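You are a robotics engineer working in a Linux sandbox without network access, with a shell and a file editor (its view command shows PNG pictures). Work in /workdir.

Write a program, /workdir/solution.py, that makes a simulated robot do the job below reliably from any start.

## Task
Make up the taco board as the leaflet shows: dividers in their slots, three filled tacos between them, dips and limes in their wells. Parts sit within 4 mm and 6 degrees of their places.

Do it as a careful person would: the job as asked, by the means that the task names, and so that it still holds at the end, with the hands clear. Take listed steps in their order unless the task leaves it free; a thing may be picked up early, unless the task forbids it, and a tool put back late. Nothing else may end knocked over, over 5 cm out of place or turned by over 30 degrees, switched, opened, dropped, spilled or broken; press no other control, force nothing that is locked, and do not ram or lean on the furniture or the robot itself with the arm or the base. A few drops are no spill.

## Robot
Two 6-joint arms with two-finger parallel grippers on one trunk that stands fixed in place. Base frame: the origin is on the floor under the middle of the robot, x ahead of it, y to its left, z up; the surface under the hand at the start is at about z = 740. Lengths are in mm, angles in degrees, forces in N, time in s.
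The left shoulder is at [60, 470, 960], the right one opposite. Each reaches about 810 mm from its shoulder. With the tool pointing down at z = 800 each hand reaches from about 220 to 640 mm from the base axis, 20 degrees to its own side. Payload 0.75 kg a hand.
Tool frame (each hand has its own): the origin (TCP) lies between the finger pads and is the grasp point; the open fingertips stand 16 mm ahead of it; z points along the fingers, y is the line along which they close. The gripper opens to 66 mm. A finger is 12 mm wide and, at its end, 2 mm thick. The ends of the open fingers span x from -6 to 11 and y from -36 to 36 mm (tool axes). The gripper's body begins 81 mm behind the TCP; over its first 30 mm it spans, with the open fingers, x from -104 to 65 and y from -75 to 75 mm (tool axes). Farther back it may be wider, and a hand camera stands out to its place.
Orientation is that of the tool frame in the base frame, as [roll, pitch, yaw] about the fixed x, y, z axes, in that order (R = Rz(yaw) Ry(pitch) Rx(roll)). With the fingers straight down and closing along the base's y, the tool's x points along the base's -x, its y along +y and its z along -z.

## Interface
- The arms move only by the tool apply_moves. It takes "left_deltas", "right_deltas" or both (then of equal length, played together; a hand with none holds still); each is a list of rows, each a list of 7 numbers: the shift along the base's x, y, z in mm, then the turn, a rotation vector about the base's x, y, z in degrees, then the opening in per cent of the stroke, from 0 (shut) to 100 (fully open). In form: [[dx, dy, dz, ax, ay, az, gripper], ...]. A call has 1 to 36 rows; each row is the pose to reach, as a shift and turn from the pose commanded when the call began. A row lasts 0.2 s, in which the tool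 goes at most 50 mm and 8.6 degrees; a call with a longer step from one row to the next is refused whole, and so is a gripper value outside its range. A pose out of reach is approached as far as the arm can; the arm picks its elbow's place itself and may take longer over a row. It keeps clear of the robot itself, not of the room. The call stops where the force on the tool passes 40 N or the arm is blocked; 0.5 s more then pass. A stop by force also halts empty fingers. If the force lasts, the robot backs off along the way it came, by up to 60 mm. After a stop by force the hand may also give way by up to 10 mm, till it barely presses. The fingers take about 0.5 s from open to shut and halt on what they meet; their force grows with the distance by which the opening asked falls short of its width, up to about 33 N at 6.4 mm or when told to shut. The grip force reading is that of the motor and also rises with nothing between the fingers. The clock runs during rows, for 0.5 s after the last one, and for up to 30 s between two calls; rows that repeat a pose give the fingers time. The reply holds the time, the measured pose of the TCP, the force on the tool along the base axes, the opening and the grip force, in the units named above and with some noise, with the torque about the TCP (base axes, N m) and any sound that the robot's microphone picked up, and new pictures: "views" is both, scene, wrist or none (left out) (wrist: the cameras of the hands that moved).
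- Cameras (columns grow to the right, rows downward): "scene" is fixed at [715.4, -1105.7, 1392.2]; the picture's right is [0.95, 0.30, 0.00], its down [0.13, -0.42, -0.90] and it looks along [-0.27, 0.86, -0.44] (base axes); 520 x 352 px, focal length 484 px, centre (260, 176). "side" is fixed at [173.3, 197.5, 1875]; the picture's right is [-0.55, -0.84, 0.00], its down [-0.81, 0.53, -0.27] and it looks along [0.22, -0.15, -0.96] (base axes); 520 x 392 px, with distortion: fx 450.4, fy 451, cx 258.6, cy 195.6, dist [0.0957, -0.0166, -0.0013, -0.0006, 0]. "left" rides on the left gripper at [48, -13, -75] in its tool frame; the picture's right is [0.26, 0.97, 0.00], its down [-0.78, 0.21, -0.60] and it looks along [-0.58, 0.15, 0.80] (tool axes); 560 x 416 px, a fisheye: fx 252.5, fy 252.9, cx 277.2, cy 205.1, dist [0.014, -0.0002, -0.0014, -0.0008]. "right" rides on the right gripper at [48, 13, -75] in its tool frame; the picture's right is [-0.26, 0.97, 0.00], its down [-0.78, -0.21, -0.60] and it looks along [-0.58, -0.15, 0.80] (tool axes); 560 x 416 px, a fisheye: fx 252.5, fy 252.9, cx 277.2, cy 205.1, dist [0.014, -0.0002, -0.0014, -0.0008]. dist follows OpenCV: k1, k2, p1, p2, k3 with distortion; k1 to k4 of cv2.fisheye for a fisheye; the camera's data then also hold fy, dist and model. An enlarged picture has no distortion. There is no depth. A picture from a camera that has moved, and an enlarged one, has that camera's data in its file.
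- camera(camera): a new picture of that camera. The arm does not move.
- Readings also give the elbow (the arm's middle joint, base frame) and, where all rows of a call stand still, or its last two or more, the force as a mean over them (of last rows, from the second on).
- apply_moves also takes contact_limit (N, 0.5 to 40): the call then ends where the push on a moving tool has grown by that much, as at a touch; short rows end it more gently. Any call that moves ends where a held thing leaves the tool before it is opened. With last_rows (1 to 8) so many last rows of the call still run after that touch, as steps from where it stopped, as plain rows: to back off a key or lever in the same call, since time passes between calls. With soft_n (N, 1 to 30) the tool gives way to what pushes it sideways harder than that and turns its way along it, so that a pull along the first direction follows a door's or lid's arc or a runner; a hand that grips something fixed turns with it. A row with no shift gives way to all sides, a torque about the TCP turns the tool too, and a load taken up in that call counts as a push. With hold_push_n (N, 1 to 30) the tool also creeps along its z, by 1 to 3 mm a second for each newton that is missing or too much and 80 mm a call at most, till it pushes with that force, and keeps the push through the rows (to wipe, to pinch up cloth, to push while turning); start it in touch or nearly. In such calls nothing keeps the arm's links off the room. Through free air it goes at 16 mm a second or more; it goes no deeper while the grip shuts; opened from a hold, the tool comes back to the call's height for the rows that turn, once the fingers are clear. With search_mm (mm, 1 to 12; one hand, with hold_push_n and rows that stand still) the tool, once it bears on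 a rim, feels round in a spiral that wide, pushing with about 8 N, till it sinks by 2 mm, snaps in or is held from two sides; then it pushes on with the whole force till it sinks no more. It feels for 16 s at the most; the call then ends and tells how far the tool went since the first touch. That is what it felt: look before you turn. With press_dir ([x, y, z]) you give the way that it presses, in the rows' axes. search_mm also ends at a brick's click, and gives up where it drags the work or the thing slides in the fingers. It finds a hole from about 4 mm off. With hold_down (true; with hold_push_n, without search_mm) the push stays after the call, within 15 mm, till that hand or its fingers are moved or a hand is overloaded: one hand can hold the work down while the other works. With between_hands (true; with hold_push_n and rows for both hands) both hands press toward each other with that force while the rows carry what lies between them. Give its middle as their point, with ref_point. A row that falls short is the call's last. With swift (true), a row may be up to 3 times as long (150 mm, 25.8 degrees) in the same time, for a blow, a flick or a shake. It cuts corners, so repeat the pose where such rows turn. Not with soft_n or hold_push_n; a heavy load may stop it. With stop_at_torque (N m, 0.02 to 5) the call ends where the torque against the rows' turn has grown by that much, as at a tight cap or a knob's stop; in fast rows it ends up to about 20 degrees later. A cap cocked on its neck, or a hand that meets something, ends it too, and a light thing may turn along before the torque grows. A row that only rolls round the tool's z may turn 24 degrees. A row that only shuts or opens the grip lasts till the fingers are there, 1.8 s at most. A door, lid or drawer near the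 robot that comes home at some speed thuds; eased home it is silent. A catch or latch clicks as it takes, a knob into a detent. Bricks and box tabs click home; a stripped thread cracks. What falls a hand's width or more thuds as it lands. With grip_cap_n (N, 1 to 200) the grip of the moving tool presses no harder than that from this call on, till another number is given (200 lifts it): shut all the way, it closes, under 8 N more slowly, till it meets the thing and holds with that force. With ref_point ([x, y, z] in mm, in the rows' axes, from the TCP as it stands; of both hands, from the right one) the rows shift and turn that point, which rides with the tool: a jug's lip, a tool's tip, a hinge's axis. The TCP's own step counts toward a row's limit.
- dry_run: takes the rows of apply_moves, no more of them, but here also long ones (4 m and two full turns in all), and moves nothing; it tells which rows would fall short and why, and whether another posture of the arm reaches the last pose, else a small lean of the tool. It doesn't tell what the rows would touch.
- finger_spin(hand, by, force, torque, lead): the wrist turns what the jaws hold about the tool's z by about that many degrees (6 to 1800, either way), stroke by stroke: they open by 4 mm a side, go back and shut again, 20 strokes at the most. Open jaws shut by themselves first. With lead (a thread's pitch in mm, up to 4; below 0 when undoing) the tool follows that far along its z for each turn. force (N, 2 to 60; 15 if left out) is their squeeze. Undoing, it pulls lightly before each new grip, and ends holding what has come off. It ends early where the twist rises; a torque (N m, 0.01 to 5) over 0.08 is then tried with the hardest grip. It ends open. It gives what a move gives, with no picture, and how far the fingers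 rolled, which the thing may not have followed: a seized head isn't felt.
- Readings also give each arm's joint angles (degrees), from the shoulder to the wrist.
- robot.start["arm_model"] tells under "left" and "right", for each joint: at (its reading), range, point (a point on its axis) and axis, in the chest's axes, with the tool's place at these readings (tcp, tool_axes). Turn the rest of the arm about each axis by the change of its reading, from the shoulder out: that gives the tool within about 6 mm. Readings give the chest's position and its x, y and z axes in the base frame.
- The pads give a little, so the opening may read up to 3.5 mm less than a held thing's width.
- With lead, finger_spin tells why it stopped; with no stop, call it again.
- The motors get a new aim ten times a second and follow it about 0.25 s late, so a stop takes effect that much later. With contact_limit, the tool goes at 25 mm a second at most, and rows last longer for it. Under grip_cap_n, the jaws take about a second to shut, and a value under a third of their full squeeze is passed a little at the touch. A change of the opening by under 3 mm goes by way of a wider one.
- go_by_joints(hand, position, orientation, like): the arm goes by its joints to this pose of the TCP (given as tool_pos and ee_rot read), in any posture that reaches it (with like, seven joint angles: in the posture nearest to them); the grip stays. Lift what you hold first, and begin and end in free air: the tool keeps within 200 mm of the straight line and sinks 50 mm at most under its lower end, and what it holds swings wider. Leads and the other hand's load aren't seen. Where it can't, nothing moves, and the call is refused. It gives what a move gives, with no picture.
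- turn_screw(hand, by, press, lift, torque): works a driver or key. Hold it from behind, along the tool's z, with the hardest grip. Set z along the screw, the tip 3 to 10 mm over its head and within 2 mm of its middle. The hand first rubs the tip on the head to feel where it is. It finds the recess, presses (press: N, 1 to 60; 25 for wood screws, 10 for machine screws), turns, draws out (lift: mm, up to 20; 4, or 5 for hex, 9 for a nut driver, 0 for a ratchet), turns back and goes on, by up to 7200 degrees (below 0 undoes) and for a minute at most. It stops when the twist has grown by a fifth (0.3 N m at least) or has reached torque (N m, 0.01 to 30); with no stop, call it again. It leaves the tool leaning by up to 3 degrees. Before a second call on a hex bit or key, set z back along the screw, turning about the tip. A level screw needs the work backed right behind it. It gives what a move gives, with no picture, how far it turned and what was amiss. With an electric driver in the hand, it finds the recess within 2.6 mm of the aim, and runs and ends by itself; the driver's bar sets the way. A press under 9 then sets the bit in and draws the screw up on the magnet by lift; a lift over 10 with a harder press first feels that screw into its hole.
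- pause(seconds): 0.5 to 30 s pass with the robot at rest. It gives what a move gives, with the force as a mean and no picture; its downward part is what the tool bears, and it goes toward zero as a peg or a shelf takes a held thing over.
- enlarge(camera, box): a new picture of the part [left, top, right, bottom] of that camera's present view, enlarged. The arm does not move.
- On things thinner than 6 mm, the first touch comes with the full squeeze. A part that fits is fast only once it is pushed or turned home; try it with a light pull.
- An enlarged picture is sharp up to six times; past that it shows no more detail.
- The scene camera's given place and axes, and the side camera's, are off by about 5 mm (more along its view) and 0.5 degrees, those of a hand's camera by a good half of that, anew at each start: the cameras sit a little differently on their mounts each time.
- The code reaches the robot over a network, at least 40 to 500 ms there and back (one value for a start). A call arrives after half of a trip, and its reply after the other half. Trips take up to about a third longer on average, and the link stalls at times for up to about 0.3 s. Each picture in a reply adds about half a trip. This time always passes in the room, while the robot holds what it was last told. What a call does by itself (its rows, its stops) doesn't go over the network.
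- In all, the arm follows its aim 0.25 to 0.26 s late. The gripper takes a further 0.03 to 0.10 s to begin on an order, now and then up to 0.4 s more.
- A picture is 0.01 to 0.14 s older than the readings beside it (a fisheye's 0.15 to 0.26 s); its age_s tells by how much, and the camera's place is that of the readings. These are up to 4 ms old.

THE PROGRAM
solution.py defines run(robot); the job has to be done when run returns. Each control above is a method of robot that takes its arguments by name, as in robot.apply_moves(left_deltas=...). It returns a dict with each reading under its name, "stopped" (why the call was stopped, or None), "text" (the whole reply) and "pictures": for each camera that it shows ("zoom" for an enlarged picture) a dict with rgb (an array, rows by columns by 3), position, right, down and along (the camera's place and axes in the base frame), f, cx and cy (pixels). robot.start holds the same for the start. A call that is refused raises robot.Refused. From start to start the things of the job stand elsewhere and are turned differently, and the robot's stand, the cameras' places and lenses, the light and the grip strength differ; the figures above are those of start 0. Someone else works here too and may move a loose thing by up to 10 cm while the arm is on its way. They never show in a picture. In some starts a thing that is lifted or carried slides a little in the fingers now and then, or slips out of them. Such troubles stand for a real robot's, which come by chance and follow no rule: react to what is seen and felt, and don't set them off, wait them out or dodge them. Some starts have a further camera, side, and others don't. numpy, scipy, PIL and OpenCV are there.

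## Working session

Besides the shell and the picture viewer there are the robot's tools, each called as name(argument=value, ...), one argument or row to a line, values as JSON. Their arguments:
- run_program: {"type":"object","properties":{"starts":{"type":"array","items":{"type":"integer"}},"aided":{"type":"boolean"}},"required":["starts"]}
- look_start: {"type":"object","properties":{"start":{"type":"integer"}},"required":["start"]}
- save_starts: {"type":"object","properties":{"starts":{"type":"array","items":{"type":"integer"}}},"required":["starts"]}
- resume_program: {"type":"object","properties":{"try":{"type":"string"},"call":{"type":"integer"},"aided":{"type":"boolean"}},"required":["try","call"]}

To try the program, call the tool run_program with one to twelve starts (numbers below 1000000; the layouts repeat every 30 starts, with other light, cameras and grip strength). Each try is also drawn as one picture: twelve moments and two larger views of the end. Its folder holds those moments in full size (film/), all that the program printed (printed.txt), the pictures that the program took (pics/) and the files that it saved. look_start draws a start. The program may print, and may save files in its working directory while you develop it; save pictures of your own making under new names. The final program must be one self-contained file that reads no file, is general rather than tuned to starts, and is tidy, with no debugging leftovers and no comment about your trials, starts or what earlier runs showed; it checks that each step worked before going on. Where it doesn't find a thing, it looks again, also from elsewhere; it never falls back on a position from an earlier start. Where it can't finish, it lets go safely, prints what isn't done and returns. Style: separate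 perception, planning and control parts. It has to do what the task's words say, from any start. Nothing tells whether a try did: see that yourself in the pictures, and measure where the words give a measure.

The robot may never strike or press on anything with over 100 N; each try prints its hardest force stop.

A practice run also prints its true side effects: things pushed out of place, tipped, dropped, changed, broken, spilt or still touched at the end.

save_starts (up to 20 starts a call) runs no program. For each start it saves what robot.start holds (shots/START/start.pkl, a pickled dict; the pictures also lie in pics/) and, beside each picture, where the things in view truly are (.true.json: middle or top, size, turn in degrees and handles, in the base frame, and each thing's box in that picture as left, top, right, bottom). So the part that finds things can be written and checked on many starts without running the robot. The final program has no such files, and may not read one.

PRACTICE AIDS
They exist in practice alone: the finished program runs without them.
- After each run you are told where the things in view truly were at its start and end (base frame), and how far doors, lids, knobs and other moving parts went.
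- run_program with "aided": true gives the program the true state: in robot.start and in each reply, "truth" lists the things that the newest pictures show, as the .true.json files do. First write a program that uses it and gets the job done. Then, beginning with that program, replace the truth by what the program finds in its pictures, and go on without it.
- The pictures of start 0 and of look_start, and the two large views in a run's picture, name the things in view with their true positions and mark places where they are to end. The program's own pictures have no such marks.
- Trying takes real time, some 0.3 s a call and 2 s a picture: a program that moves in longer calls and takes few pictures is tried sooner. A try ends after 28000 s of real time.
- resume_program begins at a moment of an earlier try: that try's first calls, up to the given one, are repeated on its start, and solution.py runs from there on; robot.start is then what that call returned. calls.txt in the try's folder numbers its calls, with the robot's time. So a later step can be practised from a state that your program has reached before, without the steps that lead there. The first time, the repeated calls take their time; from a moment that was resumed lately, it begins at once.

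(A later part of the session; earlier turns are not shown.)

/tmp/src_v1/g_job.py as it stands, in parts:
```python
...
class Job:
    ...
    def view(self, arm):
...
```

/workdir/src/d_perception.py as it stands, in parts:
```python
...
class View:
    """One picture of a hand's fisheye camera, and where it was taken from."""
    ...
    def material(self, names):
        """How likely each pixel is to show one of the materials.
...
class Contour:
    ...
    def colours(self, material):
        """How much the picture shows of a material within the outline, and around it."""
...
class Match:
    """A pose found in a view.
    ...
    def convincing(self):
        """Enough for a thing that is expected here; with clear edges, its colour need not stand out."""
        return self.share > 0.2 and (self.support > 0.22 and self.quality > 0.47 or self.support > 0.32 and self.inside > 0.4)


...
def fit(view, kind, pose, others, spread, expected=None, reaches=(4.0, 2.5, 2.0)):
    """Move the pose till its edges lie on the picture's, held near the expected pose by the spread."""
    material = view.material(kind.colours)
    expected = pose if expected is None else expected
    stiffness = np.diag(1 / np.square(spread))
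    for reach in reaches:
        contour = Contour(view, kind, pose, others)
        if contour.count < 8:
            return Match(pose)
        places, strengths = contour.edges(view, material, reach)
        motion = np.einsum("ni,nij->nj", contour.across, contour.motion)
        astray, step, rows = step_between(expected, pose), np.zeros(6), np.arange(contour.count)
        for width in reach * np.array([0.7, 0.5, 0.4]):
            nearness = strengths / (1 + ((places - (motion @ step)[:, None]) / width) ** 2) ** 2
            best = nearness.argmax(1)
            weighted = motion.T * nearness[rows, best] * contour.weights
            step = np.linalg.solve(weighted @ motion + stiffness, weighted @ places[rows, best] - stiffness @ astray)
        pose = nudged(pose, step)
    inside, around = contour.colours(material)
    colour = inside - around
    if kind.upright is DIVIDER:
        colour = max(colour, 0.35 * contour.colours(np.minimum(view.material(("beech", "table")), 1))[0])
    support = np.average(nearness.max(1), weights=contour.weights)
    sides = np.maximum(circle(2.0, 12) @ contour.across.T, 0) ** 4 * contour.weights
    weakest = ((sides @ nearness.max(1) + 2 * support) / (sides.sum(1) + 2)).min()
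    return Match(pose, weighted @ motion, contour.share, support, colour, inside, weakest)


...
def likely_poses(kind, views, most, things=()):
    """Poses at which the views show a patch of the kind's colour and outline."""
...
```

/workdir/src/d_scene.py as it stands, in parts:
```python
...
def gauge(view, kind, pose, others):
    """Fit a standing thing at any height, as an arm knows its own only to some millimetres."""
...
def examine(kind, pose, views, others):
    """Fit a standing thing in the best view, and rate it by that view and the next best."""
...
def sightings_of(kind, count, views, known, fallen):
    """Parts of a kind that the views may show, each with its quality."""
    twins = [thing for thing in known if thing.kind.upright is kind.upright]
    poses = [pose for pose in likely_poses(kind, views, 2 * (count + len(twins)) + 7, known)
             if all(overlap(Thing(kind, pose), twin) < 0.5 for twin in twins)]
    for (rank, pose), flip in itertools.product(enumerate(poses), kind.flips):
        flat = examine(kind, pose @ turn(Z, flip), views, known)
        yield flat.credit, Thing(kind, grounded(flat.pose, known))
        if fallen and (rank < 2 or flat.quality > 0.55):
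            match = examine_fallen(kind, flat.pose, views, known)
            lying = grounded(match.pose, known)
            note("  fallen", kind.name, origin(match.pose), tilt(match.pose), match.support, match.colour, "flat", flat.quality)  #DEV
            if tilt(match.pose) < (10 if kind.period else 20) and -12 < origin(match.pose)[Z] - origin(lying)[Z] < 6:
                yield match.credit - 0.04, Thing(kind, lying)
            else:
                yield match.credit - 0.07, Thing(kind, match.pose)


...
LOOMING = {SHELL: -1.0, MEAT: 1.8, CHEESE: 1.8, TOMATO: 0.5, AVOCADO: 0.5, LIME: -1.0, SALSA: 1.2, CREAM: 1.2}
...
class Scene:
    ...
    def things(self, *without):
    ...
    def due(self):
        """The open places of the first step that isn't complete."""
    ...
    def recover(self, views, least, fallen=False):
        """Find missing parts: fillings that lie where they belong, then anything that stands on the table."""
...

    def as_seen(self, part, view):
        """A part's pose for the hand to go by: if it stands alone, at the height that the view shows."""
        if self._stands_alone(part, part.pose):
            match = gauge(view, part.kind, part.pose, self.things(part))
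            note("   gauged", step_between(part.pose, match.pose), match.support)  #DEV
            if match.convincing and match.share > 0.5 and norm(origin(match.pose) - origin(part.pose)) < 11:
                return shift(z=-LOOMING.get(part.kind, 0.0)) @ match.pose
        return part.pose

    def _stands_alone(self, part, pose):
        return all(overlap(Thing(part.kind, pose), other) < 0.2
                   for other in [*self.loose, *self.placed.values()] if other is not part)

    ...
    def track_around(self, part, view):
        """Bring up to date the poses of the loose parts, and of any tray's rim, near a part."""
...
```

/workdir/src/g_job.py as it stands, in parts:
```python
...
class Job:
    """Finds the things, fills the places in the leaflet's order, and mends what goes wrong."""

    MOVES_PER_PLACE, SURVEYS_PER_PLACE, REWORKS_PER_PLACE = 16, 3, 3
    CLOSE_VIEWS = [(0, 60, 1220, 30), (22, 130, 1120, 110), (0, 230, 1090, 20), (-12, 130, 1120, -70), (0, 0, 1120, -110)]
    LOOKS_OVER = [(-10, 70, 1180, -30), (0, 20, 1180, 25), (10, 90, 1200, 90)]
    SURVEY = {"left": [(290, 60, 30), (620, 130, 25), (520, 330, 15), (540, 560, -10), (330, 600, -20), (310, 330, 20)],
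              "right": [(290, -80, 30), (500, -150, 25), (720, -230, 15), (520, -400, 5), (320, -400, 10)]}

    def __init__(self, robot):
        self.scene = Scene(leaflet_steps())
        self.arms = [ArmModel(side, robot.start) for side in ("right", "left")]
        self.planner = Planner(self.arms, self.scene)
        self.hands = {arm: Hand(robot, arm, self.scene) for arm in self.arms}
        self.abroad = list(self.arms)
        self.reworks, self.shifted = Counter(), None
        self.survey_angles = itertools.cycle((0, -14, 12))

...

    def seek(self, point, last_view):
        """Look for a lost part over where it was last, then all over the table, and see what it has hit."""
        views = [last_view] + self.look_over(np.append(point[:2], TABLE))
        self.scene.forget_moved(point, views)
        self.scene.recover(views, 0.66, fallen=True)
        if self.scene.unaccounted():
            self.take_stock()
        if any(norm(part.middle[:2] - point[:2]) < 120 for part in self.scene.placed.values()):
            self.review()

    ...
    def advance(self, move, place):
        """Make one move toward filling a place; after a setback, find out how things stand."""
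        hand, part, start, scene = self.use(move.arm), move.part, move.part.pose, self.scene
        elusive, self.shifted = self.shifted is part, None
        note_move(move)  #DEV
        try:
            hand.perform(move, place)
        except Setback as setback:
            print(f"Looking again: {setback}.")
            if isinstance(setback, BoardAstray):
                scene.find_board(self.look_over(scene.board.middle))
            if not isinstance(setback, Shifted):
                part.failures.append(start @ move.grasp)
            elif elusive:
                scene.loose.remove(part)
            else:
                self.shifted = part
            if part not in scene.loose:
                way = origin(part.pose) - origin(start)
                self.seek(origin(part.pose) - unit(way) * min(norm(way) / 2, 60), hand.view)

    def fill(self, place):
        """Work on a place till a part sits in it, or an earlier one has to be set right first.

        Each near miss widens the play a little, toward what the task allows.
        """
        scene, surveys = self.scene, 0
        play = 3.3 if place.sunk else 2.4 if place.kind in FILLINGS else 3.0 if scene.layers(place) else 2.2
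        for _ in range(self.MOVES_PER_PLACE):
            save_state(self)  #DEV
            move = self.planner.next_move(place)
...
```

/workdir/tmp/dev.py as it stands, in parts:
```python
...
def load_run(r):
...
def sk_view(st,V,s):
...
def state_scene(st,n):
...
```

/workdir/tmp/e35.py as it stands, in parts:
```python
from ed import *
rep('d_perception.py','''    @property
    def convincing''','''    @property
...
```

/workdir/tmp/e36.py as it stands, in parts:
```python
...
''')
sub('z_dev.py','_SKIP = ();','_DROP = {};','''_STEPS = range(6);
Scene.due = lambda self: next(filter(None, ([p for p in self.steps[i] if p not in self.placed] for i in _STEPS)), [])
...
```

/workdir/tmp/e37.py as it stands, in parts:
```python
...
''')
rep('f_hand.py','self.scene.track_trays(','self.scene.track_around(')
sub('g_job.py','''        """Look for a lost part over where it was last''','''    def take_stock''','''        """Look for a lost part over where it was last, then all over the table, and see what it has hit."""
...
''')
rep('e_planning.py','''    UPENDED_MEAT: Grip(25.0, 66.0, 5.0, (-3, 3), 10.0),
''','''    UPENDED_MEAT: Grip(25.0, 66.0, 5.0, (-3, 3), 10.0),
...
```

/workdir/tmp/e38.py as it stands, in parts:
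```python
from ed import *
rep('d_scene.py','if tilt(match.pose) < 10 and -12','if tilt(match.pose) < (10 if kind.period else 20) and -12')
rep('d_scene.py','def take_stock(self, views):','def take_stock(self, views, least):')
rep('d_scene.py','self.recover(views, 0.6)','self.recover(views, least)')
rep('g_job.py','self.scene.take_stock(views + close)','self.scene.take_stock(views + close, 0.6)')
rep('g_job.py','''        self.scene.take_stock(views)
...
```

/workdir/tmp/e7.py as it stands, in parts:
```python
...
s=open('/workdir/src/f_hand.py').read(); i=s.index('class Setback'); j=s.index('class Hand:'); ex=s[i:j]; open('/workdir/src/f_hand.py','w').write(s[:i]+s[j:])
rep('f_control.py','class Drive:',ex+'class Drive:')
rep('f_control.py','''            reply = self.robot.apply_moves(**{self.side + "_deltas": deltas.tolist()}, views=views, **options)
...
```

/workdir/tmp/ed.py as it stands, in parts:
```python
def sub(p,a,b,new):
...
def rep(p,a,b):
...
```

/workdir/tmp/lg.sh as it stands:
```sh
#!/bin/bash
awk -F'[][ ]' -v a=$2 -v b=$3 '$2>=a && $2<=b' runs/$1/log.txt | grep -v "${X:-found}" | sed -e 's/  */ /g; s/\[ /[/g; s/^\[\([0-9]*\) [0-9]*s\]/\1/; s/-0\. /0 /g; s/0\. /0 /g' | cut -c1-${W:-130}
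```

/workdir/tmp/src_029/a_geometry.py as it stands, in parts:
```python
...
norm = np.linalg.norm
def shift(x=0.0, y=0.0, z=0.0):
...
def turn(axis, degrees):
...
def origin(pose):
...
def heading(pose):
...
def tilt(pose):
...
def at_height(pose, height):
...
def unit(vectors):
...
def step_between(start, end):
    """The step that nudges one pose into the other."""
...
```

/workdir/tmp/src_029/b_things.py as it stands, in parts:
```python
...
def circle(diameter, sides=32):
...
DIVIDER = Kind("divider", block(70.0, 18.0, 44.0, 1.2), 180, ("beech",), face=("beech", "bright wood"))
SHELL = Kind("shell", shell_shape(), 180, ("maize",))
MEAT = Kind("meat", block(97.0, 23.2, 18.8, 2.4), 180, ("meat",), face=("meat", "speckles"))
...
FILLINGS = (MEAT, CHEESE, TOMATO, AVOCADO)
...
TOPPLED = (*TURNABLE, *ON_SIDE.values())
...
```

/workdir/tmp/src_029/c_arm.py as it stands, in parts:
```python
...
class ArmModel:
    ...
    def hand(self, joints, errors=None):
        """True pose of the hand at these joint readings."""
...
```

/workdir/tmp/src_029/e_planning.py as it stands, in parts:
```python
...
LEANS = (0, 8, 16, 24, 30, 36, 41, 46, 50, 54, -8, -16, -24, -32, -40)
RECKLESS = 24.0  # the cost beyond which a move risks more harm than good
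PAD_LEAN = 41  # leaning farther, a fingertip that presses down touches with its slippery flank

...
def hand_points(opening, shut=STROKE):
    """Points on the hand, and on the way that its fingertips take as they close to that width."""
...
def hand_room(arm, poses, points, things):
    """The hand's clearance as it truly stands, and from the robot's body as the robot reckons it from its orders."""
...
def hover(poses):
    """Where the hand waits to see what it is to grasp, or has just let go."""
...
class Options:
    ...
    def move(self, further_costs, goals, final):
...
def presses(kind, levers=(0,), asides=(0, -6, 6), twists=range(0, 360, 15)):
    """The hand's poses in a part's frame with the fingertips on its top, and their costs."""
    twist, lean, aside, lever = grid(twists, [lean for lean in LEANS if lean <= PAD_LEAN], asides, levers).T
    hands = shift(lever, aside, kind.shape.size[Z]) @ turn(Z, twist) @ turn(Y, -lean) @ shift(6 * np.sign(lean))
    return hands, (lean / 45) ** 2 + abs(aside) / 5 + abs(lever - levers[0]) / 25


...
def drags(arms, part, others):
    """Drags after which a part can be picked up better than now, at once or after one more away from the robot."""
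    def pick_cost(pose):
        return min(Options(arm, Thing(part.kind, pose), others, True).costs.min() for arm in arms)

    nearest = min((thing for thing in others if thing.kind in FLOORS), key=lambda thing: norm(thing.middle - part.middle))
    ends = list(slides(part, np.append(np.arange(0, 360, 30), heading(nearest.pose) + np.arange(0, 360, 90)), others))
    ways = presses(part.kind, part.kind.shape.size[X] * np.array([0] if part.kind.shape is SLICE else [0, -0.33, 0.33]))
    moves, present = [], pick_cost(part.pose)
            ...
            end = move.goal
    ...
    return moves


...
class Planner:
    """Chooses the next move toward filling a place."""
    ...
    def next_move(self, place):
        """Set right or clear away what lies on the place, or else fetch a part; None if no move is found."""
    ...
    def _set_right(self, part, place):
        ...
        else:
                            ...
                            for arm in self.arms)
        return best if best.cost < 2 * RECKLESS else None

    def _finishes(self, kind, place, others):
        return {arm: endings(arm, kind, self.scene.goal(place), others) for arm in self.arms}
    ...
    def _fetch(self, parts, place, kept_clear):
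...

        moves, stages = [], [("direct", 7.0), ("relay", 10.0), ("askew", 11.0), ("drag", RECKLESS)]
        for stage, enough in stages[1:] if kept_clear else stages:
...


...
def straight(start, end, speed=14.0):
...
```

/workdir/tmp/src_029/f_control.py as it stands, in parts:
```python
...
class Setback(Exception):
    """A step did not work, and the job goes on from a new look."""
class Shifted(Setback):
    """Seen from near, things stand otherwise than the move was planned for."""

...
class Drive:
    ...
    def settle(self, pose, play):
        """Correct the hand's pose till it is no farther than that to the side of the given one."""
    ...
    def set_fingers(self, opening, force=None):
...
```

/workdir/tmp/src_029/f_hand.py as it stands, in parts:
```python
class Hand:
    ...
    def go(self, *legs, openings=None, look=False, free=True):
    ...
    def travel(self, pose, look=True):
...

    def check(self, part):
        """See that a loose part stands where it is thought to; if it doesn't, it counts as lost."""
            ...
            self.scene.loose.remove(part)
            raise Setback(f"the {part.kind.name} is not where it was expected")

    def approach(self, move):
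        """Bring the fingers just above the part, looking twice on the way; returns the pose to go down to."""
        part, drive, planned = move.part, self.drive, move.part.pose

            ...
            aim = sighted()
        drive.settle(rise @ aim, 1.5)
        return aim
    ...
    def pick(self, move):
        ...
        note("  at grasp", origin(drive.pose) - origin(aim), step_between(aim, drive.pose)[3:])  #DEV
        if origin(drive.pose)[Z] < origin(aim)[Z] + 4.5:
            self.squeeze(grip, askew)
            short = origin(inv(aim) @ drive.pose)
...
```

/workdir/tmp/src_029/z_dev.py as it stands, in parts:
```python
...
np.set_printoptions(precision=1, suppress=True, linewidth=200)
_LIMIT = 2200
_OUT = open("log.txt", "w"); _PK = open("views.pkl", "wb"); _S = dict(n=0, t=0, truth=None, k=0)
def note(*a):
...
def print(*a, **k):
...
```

```bash
cd /workdir; export OMP_NUM_THREADS=1; cat > tmp/t30.py <<'E'
from dev import *
st,V,S=load_run('029_start329'); arms,sc=state_scene(st,37); A={a.side:a for a in arms}
views=[View(A[d['side']],d['joints'],d['opening'],d['picture']) for n,d in V.items()][:21]
known=[sc.board]+sc.furniture; print([(origin(p.pose),heading(p.pose)) for p in sc.loose if p.kind is SHELL])
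for p in likely_poses(SHELL,views,13,known)[:6]:
    m=examine(SHELL,p,views,known); print(origin(p),round(heading(p)),origin(m.pose),np.round([m.support,m.colour,m.inside,m.share,m.quality],2))
W=[]
for d in sorted(glob.glob('runs/029_*'))[:9]+glob.glob('runs/024_*30[25]'):
    st,V,S=load_run(d[5:])
    for s in S.values():
        if s['tag']=='locate' and 'divider' in s['kind']:
            v,k,o=sk_view(st,V,s); m=fit(v,k,s['pose'],o,[1,1,.5,.1,.1,1]); W.append((round(float(m.weakest),2),round(float(m.support),2),bool(m.convincing),d[-3:],s['k']))
print(len(W),*sorted(W)[:22])
E
python3 tmp/t30.py
```

```text
[(array([485.19, 407.96, 744.  ]), np.float64(-5.315611889713123)), (array([412.82, 688.42, 740.  ]), np.float64(161.45208393549902)), (array([598.15, 424.05, 744.  ]), np.float64(90.04015862628057))]
[604. 407. 744.] 65 [611.46 421.66 743.8 ] [0.21 0.54 0.86 0.91 0.59]
[478. 407. 744.] 9 [485.19 407.96 744.89] [0.61 0.84 0.84 1.   1.2 ]
[406. 692. 740.] 175 [411.86 689.25 737.84] [0.46 0.59 0.71 0.93 0.88]
[ 568. -442.  740.] 65 [ 573.64 -444.3   740.4 ] [0.18 0.41 0.72 1.   0.46]
[601. 452. 744.] 139 [584.99 459.71 743.71] [0.12 0.14 0.41 0.89 0.22]
[ 634. -382.  740.] 0 [ 640.22 -377.62  739.36] [0.26 0.34 0.7  0.95 0.49]
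201 (0.04, 0.14, False, '325', 58) (0.04, 0.24, True, '325', 44) (0.04, 0.3, True, '325', 36) (0.04, 0.45, True, '325', 31) (0.05, 0.22, False, '325', 37) (0.05, 0.22, False, '325', 48) (0.05, 0.31, True, '325', 47) (0.05, 0.32, True, '325', 34) (0.05, 0.36, True, '325', 40) (0.06, 0.28, True, '325', 43) (0.09, 0.15, False, '325', 49) (0.19, 0.7, True, '305', 3) (0.2, 0.64, True, '329', 10) (0.21, 0.71, True, '305', 28) (0.22, 0.58, True, '305', 17) (0.24, 0.75, True, '305', 2) (0.25, 0.54, True, '325', 66) (0.25, 0.75, True, '305', 27) (0.27, 0.71, True, '305', 10) (0.28, 0.62, True, '327', 14) (0.29, 0.63, True, '305', 11) (0.29, 0.64, True, '305', 20)
```

```bash
cd /workdir; export OMP_NUM_THREADS=1; cat > tmp/e1.py <<'E'
from ed import *
rep('d_perception.py','''    sides = np.maximum(circle(2.0, 12) @ contour.across.T, 0) ** 4 * contour.weights
    weakest = ((sides @ nearness.max(1) + 2 * support) / (sides.sum(1) + 2)).min()
''','')
sub('d_perception.py','''    colour = inside - around
''','''    return Match(pose, weighted @''','''    colour, support, weakest = inside - around, np.average(nearness.max(1), weights=contour.weights), 1.0
    if kind.upright is DIVIDER:  # it has the table's colour, and differs from the table's grain and rim by its four sides
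        colour = max(colour, 0.35 * contour.colours(np.minimum(view.material(("beech", "table")), 1))[0])
        sides = np.maximum(circle(2.0, 12) @ contour.across.T, 0) ** 4 * contour.weights
        weakest = ((sides @ nearness.max(1) + 2 * support) / (sides.sum(1) + 2)).min()
''')
rep('d_perception.py','''        return self.share > 0.2 and (self.support > 0.22 and self.quality > 0.47 or self.support > 0.32 and self.inside > 0.4)''',
'''        return (self.share > 0.2 and self.weakest > 0.12
                and (self.support > 0.22 and self.quality > 0.47 or self.support > 0.32 and self.inside > 0.4))''')
rep('d_scene.py','''        flat = examine(kind, pose @ turn(Z, flip), views, known)
''','''        flat = examine(kind, pose @ turn(Z, flip), views, known)
        if kind is SHELL and flat.support < 0.36 < flat.colour:
            flat = max((examine(kind, pose @ turn(Z, yaw), views, known) for yaw in (-22, 0, 22)), key=lambda match: match.credit)
''')
sub('f_hand.py','''        part, drive, planned = move.part''','''        drive.settle(rise @ aim, 1.5)''','''        part, drive, scene, height = move.part, self.drive, self.scene, origin(move.part.pose)[Z]

        def room():
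            pose = at_height(part.pose, height) @ move.grasp
            return hand_room(self.arm, pose[None], hand_points(move.opening), scene.things(part))[0]

        def sighted():
            expected = part.pose
            self.check(part, Shifted)
            if abs(step_between(expected, part.pose)).max() > 6 or room() < needed:
                raise Shifted(f"the {part.kind.name} stands otherwise than expected")
            part.pose = scene.as_seen(part, self.view, height)
            return part.pose @ move.grasp

        needed = min(room() - 2, 1.0)
        rise = shift(z=part.kind.shape.size[Z] - origin(move.grasp)[Z] + 9 + abs(move.grasp[Z, :2]) @ [11, 30])
        scene.track_around(part, self.travel(hover(part.pose @ move.grasp)))
        try:
            aim = sighted()
            needed = min(room() - 2, needed)
            drive.set_fingers(move.opening, 10.0)
            self.go(straight(drive.pose, rise @ aim), look=move.manner != "drag")
            if move.manner != "drag":
                aim = sighted()
        finally:
            part.pose = at_height(part.pose, height)
''')
rep('f_hand.py','def check(self, part):','def check(self, part, setback=Setback):')
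rep('f_hand.py','raise Setback(f"the {part.kind.name} is not where it was expected")','raise setback(f"the {part.kind.name} is not where it was expected")')
rep('d_scene.py','def as_seen(self, part, view):','def as_seen(self, part, view, height):')
rep('d_scene.py','''            if match.convincing and match.share > 0.5 and norm(origin(match.pose) - origin(part.pose)) < 11:''',
'''            if match.convincing and match.share > 0.5 and norm(origin(match.pose) - origin(at_height(part.pose, height))) < 11:''')
rep('f_control.py','"""Seen from near, things stand otherwise than the move was planned for."""','"""Seen from near, and before any touch, things stand otherwise than the move was planned for."""')
rep('g_job.py','= 16, 3, 3','= 24, 3, 3')
rep('g_job.py','self.reworks, self.shifted = Counter(), None','self.reworks, self.false_starts = Counter(), 0')
rep('g_job.py','def seek(self, point, last_view):','def seek(self, point, last_view, fallen):')
rep('g_job.py','self.scene.recover(views, 0.66, fallen=True)','self.scene.recover(views, 0.66, fallen)')
rep('g_job.py','''        elusive, self.shifted = self.shifted is part, None
''','''        false_starts, self.false_starts = self.false_starts, 0
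''')
sub('g_job.py','''            if not isinstance(setback, Shifted):''','''
    def fill(''','''            if isinstance(setback, Shifted):
                self.false_starts = false_starts + 1
                if self.false_starts % 3 == 0 and part in scene.loose:
                    scene.loose.remove(part)
            harmless = self.false_starts == 1
            if not harmless:
                part.failures.append(start @ move.grasp)
            if part not in scene.loose:
                way = origin(part.pose) - origin(start)
                self.seek(origin(part.pose) - unit(way) * min(norm(way) / 2, 60), hand.view,
                          fallen=not harmless or part.kind in TOPPLED or tilt(start) > 5)
''')
rep('e_planning.py','PAD_LEAN = 41  # leaning farther','PRESS_LEANS = (0, 8, 16, 24, 30, 36, 40, 43, -8, -16, -24, -32, -40)  # leaning farther')
rep('e_planning.py','[lean for lean in LEANS if lean <= PAD_LEAN]','PRESS_LEANS')
rep('e_planning.py','''    hands = shift(lever, aside, kind.shape.size[Z]) @ turn(Z, twist) @ turn(Y, -lean) @ shift(6 * np.sign(lean))
    return hands, (lean / 45) ** 2 +''','''    hands = (shift(lever, aside, kind.shape.size[Z] + 1.2 * (kind is MEAT)) @ turn(Z, twist) @ turn(Y, -lean)
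             @ shift(6 * np.sign(lean) + lean / 20))
    return hands, (lean / 45) ** 2 + (lean > 40) * 0.5 +''')
rep('e_planning.py','[0, -0.33, 0.33]','[0, -0.33, 0.33, -0.41, 0.41]')
E
(cd tmp; python3 e1.py); ./build.sh; for x in "321 150 155" "322 101 107" "327 185 194" "329 166 173" "334 155 160" "321 260 266" "329 407 412"; do set -- $x; X='settle\|tray\|board\|near\|RESULT\|layer\|PRINT\|locate shell\|opened' W=120 tmp/lg.sh 029_start$1 $2 $3 | sed -n '/move/,$p' | head -n -1; done
```

```text
2402 solution.py
150 move meat right carry 6.63 46.0 [697.3 -189.2 740 ] [393.4 103.9 764. ] [-18. 0 -36.] [2.8 -2.9 10.6]
151 #105 locate meat [1.6 1.3 -0.3 0 0 0.3] 0.35 0.66 1.0
151 gauged [0.3 -0.3 -0.8 0 0 0 ] 0.36
153 #106 locate meat [0.2 -0.6 -0.3 0 0 0 ] 0.25 0.5 0.86
153 gauged [0.4 -1.2 -1.7 0 0 0 ] 0.33
154 at grasp [3.3 1.1 12.2] [-0.4 -0.8 0.5]
155 #107 locate meat [-0.5 0.3 -0.2 0 0 0 ] 0.41 0.67 0.97
101 move meat left carry-final 4.9 34.0 [657.8 179.7 740 ] [536.5 251.2 767.3] [180 0 -24.] [13.6 0 6.5]
102 #69 locate meat [-1.1 1. -0.2 0 0 0.4] 0.39 0.83 1.0
102 gauged [-0.1 -0.1 -0.5 0 0 0.1] 0.41
104 #70 locate meat [0.3 0.6 0.2 0 0 -0.4] 0.38 0.69 1.0
104 gauged [-3.5 -3.4 -7.1 0 0 0.2] 0.49
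106 at grasp [2.2 0 7.6] [0.8 -0.7 -0.1]
107 #71 locate meat [0 -0.4 0 0 0 0.4] 0.4 0.83 1.0
185 move meat right carry 4.18 39.0 [470.5 -233.2 744. ] [404.6 12.8 764.5] [180 0 -8.] [-0.8 0 5.4]
187 #128 locate meat [-0.2 0.1 0.2 0 0 -0.7] 0.38 0.52 1.0
187 gauged [-0.1 -0.1 1.2 0 0 0 ] 0.37
189 #129 locate meat [0.1 -0.1 0.7 0 0 1. ] 0.44 0.28 1.0
189 gauged [-0.7 1.9 -5.8 0 0 -0.4] 0.44
193 at grasp [0 -0.7 5.8] [-0.1 0.1 -0.1]
194 #130 locate meat [-0.5 0.1 0.1 0 0 -1. ] 0.36 0.51 1.0
166 move meat right carry 4.23 39.0 [541.5 -77. 744. ] [462.2 23.9 764.6] [0 0 -24.] [2.4 0 6.5]
167 #115 locate meat [0.2 -0.9 0.2 0 0 -1.9] 0.39 0.75 1.0
167 gauged [-0.5 0.2 1.4 0 0 0 ] 0.39
169 #116 locate meat [-0.7 0.4 0.6 0 0 2.1] 0.29 0.69 1.0
169 gauged [-0.9 0.2 2.3 0 0 -0.3] 0.36
172 at grasp [2.6 2.1 4.8] [0.6 -0.6 -0.4]
173 #117 locate meat [0.5 -0.1 0.6 0 0 -0.7] 0.25 0.76 1.0
155 move meat left carry 14.35 62.0 [663.8 67.9 740 ] [508.6 106.1 764.7] [-132. 8. -41.] [-4.6 -1.2 16.7]
156 #112 locate meat [-0.2 -2.3 -0.6 0 0 0 ] 0.38 0.84 1.0
156 gauged [0.7 -1.9 -2.7 0 0 -0.3] 0.46
158 #113 locate meat [1.3 -1.4 -0.6 0 0 -0.6] 0.46 0.66 0.89
158 gauged [0 -0.5 -1. 0 0 0.1] 0.48
159 at grasp [3. -3.2 10.9] [0.2 -1.3 0.2]
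160 #114 locate meat [-1.8 -0.5 -0.5 0 0 0.6] 0.4 0.81 1.0
260 move tomato slice left carry-final 1.15 39.0 [396. 8.4 763.9] [512.8 186.7 798.6] [0 0 -8.] [0.4 0 4.4]
261 #197 locate tomato slice [0.4 0.3 0.3 0 0 0.2] 0.53 0.96 1.0
261 gauged [-0.4 -0.1 1.7 0 0 0.4] 0.6
263 #198 locate tomato slice [0.3 -0.1 0.2 0 0 0.4] 0.57 0.93 1.0
263 gauged [2.1 0.4 -1. 0 0 0.1] 0.51
265 at grasp [1.6 -2. 5.1] [0.6 -0.1 0 ]
266 #199 locate tomato slice [0.2 0.3 0.2 0 0 -0.3] 0.51 0.96 1.0
407 move salsa dip right carry-final 1.37 66.0 [584.7 -279.4 744. ] [524.9 38.6 754.8] [60 0 -30.] [1.8 3. 20.2]
408 #290 locate salsa dip [2.2 2.7 1. 0 0 0 ] 0.44 0.41 1.0
408 gauged [-0.4 -0.6 1.7 0 0 0 ] 0.48
410 #291 locate salsa dip [-0.8 -1.1 2.1 0 0 0 ] 0.45 0.24 1.0
410 gauged [0 0 2.1 0 0 0 ] 0.46
411 at grasp [3. 3.6 9.5] [-0.4 -1.1 1.1]
412 #292 locate salsa dip [0.5 0.8 0.7 0 0 0 ] 0.45 0.48 1.0
```

```bash
cd /workdir; cat > tmp/t32.py <<'E'
import re,glob,numpy as np,collections
R=collections.defaultdict(list)
for d in sorted(glob.glob('runs/029_*')):
    G=[]
    for l in open(d+'/log.txt'):
        m=re.match(r'\[(\d+) \d+s\] move (.*) (left|right) (\S+)',l)
        if m: kind=m[2]; G=[]
        m=re.match(r'\[(\d+) \d+s\] +gauged \[(.*?)\]',l)
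        if m:
            G.append(float(m[2].split()[2]))
            if len(G)==2: R[kind].append(G[:])
for k,v in R.items(): v=np.array(v); print(k,len(v),'first',np.percentile(v[:,0],[0,10,50,90,100]).round(1),'second',np.percentile(v[:,1],[0,10,50,90,100]).round(1),'diff',np.percentile(v[:,1]-v[:,0],[0,10,50,90,100]).round(1))
E
python3 tmp/t32.py; X='settle\|tray\|near\|layer\|locate shell\|opened' W=130 tmp/lg.sh 029_start321 336 357 | tail -n +7;  X='settle\|tray\|near\|layer\|locate shell\|opened' W=130 tmp/lg.sh 029_start327 358 373 | tail -n +5
```

```text
divider 50 first [-1.4 -1.   0.   0.6  1.2] second [-6.3 -1.   0.1  0.6  0.9] diff [-7.  -0.3  0.   0.3  0.7]
shell 40 first [-4.4 -2.5 -1.   0.   0.4] second [-4.6 -2.4 -1.4 -0.4 -0.2] diff [-0.9 -0.7 -0.4 -0.2  0.5]
meat 73 first [-2.7 -0.5  1.5  3.1  5.7] second [-7.1 -1.1  1.   2.2  3.4] diff [-7.  -3.1 -0.5  1.2  3.1]
cheese 57 first [-2.8  0.7  2.   3.5  6.2] second [-3.1  0.1  1.5  2.9  3.8] diff [-5.2 -1.9 -0.3  0.6  0.8]
tomato slice 39 first [-6.3 -2.9  1.   2.4  7. ] second [-5.  -1.9  0.7  2.3  4.8] diff [-2.8 -2.  -0.1  1.5  5.4]
avocado slice 17 first [-2.5 -0.8  0.4  1.6  2.5] second [-2.  -1.2  0.3  1.8  2.2] diff [-2.  -1.5 -0.2  0.8  3. ]
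lime 31 first [-4.  -2.2 -0.7  1.5  3.1] second [-3.4 -2.4 -1.2  0.3  3.2] diff [-3.  -2.  -0.1  0.9  1.1]
salsa dip 13 first [-0.7 -0.1  1.   2.3  2.6] second [0.4 0.5 1.7 2.8 3. ] diff [-0.5  0.4  0.7  0.9  1.2]
cream dip 14 first [-0.7 -0.3  1.1  2.6  3. ] second [-0.2  0.5  1.6  2.7  3.5] diff [-0.5 -0.1  0.6  0.8  1.1]
342 gripped 43.7 [-0.9 2. -0.6]
344 carried [0.1 0.6 1.3] 43.6
344 #278 held-slid lime [0.6 -1.6 -1.1 -1. -0.5 0 ] 0.68 0.98 0.65
344 #279 board board [1. 0.8 0.4 0 0 -0.2] 0.31 0.41 0.12
345 #280 held lime [-0.3 0.1 0 -0.3 0.3 0 ] 0.63 0.98 0.64
345 #281 board board [1.4 1.4 0 0 0 -0.3] 0.41 0.36 0.12
348 above [1. 0.5 0.3] [-0.1 -0.2 0.1] drop -0.0
349 down [0.8 2.5 5.3] [0.1 -0.8 -0.3]
350 !! right hand out of reach, approached as far as the arm can: row 3 (row 3: joint 2 at its end (1 is at the shoulder); short b
350 rubbed [3. 1.1 4. ] [0.1 -0.7 -0.1]
351 #282 held lime [-0.1 0.1 0 -0.2 0.2 0 ] 0.65 0.97 0.64
351 #283 board board [1.1 1.5 -0.2 0 0 -0.2] 0.33 0.24 0.13
353 carried [2.2 -5.4 -5.5] 43.6
353 #284 held lime [0.8 -0.8 -0.3 -0.2 -0.3 0 ] 0.61 0.77 0.65
356 PRINT Looking again: the lime can't be placed as it is held.
356 move lime right carry-final 3.62 60.0 [402.8 -422.2 740 ] [407.6 188.7 753.7] [90 0 -50.] [0 6.1 21.8]
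362 gauged [-0.1 0.1 -0.6 0 0 0 ] 0.48
365 at grasp [-0.8 0.4 -0.1] [0.1 0.1 0.1]
366 gripped 43.6 [0.3 1. -1.2]
368 carried [0.2 1.6 -2.9] 43.3
368 #266 held-slid lime [-0.4 -0.6 1.8 0.4 3.4 0 ] 0.48 0.81 0.65
368 #267 board board [0.4 -0.9 0.7 0 0 -0.2] 0.59 0.22 0.2
370 carried [-0.1 -0.4 0.3] 43.4
370 #268 held lime [-0.5 -0.2 -0.1 0.1 0.5 0 ] 0.52 0.86 0.64
373 PRINT Looking again: the lime can't be placed as it is held.
373 move lime right carry-final 1.77 60.0 [226. -383.7 740 ] [340.3 118.4 754.7] [30 0 24.] [-2.8 -1.6 18.7]
```

```bash
cd /workdir; export OMP_NUM_THREADS=1; cat > tmp/e1.py <<'E'
from ed import *
sub('d_scene.py','    def as_seen(','    def _stands_alone','''    def as_seen(self, part, view, leeway):
        """A part's pose for the hand to go by: if it stands alone, at the height that the view shows, within the leeway."""
        if self._stands_alone(part, part.pose):
            match = gauge(view, part.kind, part.pose, self.things(part))
            seen = shift(z=-LOOMING.get(part.kind, 0.0)) @ match.pose
            step = origin(seen) - origin(part.pose)
            note("   gauged", step, match.support)  #DEV
            if match.convincing and match.share > 0.5 and norm(step) < 11 and abs(step[Z]) < leeway:
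                return seen
        return part.pose

''')
rep('f_hand.py','def sighted():','def sighted(leeway):')
rep('f_hand.py','scene.as_seen(part, self.view, height)','scene.as_seen(part, self.view, leeway)')
rep('f_hand.py','''            aim = sighted()
            needed''','''            aim = sighted(10.0)
            needed''')
rep('f_hand.py','''                aim = sighted()''','''                aim = sighted(3.5)''')
rep('f_hand.py','''        if origin(drive.pose)[Z] < origin(aim)[Z] + 4.5:
''','''        below_top = part.kind.shape.size[Z] - origin(move.grasp)[Z]
        if origin(drive.pose)[Z] < origin(aim)[Z] + max(4.5, 0.68 * below_top * (part.kind in FILLINGS)):
''')
rep('z_dev.py','_LIMIT = 2200','_LIMIT = 2600')
E
(cd tmp; python3 e1.py); ./build.sh; cat > tmp/t30.py <<'E'
from dev import *
st,V,S=load_run('029_start354')
for n in (174,199):
    arms,sc=state_scene(st,n); m=Planner(arms,sc).next_move(sc.due()[0]); print(m and (m.manner,m.cost,origin(m.part.pose),origin(m.goal),Rotation.from_matrix(m.grasp[:3,:3]).as_euler('ZXY',True),origin(m.grasp)))
    for i in range(3):
        if not m or m.manner!='drag': break
        m.part.pose=m.goal;  m=Planner(arms,sc).next_move(sc.due()[0]); print('  ',m and (m.manner,m.cost,origin(m.part.pose),origin(m.goal),Rotation.from_matrix(m.grasp[:3,:3]).as_euler('ZXY',True),origin(m.grasp)))
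E
time python3 tmp/t30.py
```

```text
2405 solution.py
('drag', np.float64(12.524396338925309), array([ 750.82, -223.97,  740.  ]), array([ 720.82, -223.97,  740.  ]), array([-105.,    0.,  -43.]), array([-1.54,  0.24, 25.56]))
   ('carry', np.float64(12.62492582457506), array([ 720.82, -223.97,  740.  ]), array([410.,  32., 740.]), array([-132.,    8.,  -41.]), array([-2.3 , -3.23, 12.09]))
None
real	0m29.923s
user	0m29.435s
sys	0m0.230s
```

```bash
cd /workdir; export OMP_NUM_THREADS=1; cat > tmp/e1.py <<'E'
from ed import *
rep('e_planning.py','("drag", RECKLESS)]','("drag", 11.0)]')
rep('e_planning.py','''                return best
        return None
''','''                return best
        return min((move for move in moves if move.cost < RECKLESS), key=effort, default=None)
''')
E
(cd tmp; python3 e1.py); ./build.sh; sed -i 's/for n in (174,199)/for n in (199,)/' tmp/t30.py; python3 tmp/t30.py; rm -rf tmp/src_035; cp -r src tmp/src_035
```

```text
2405 solution.py
None
```

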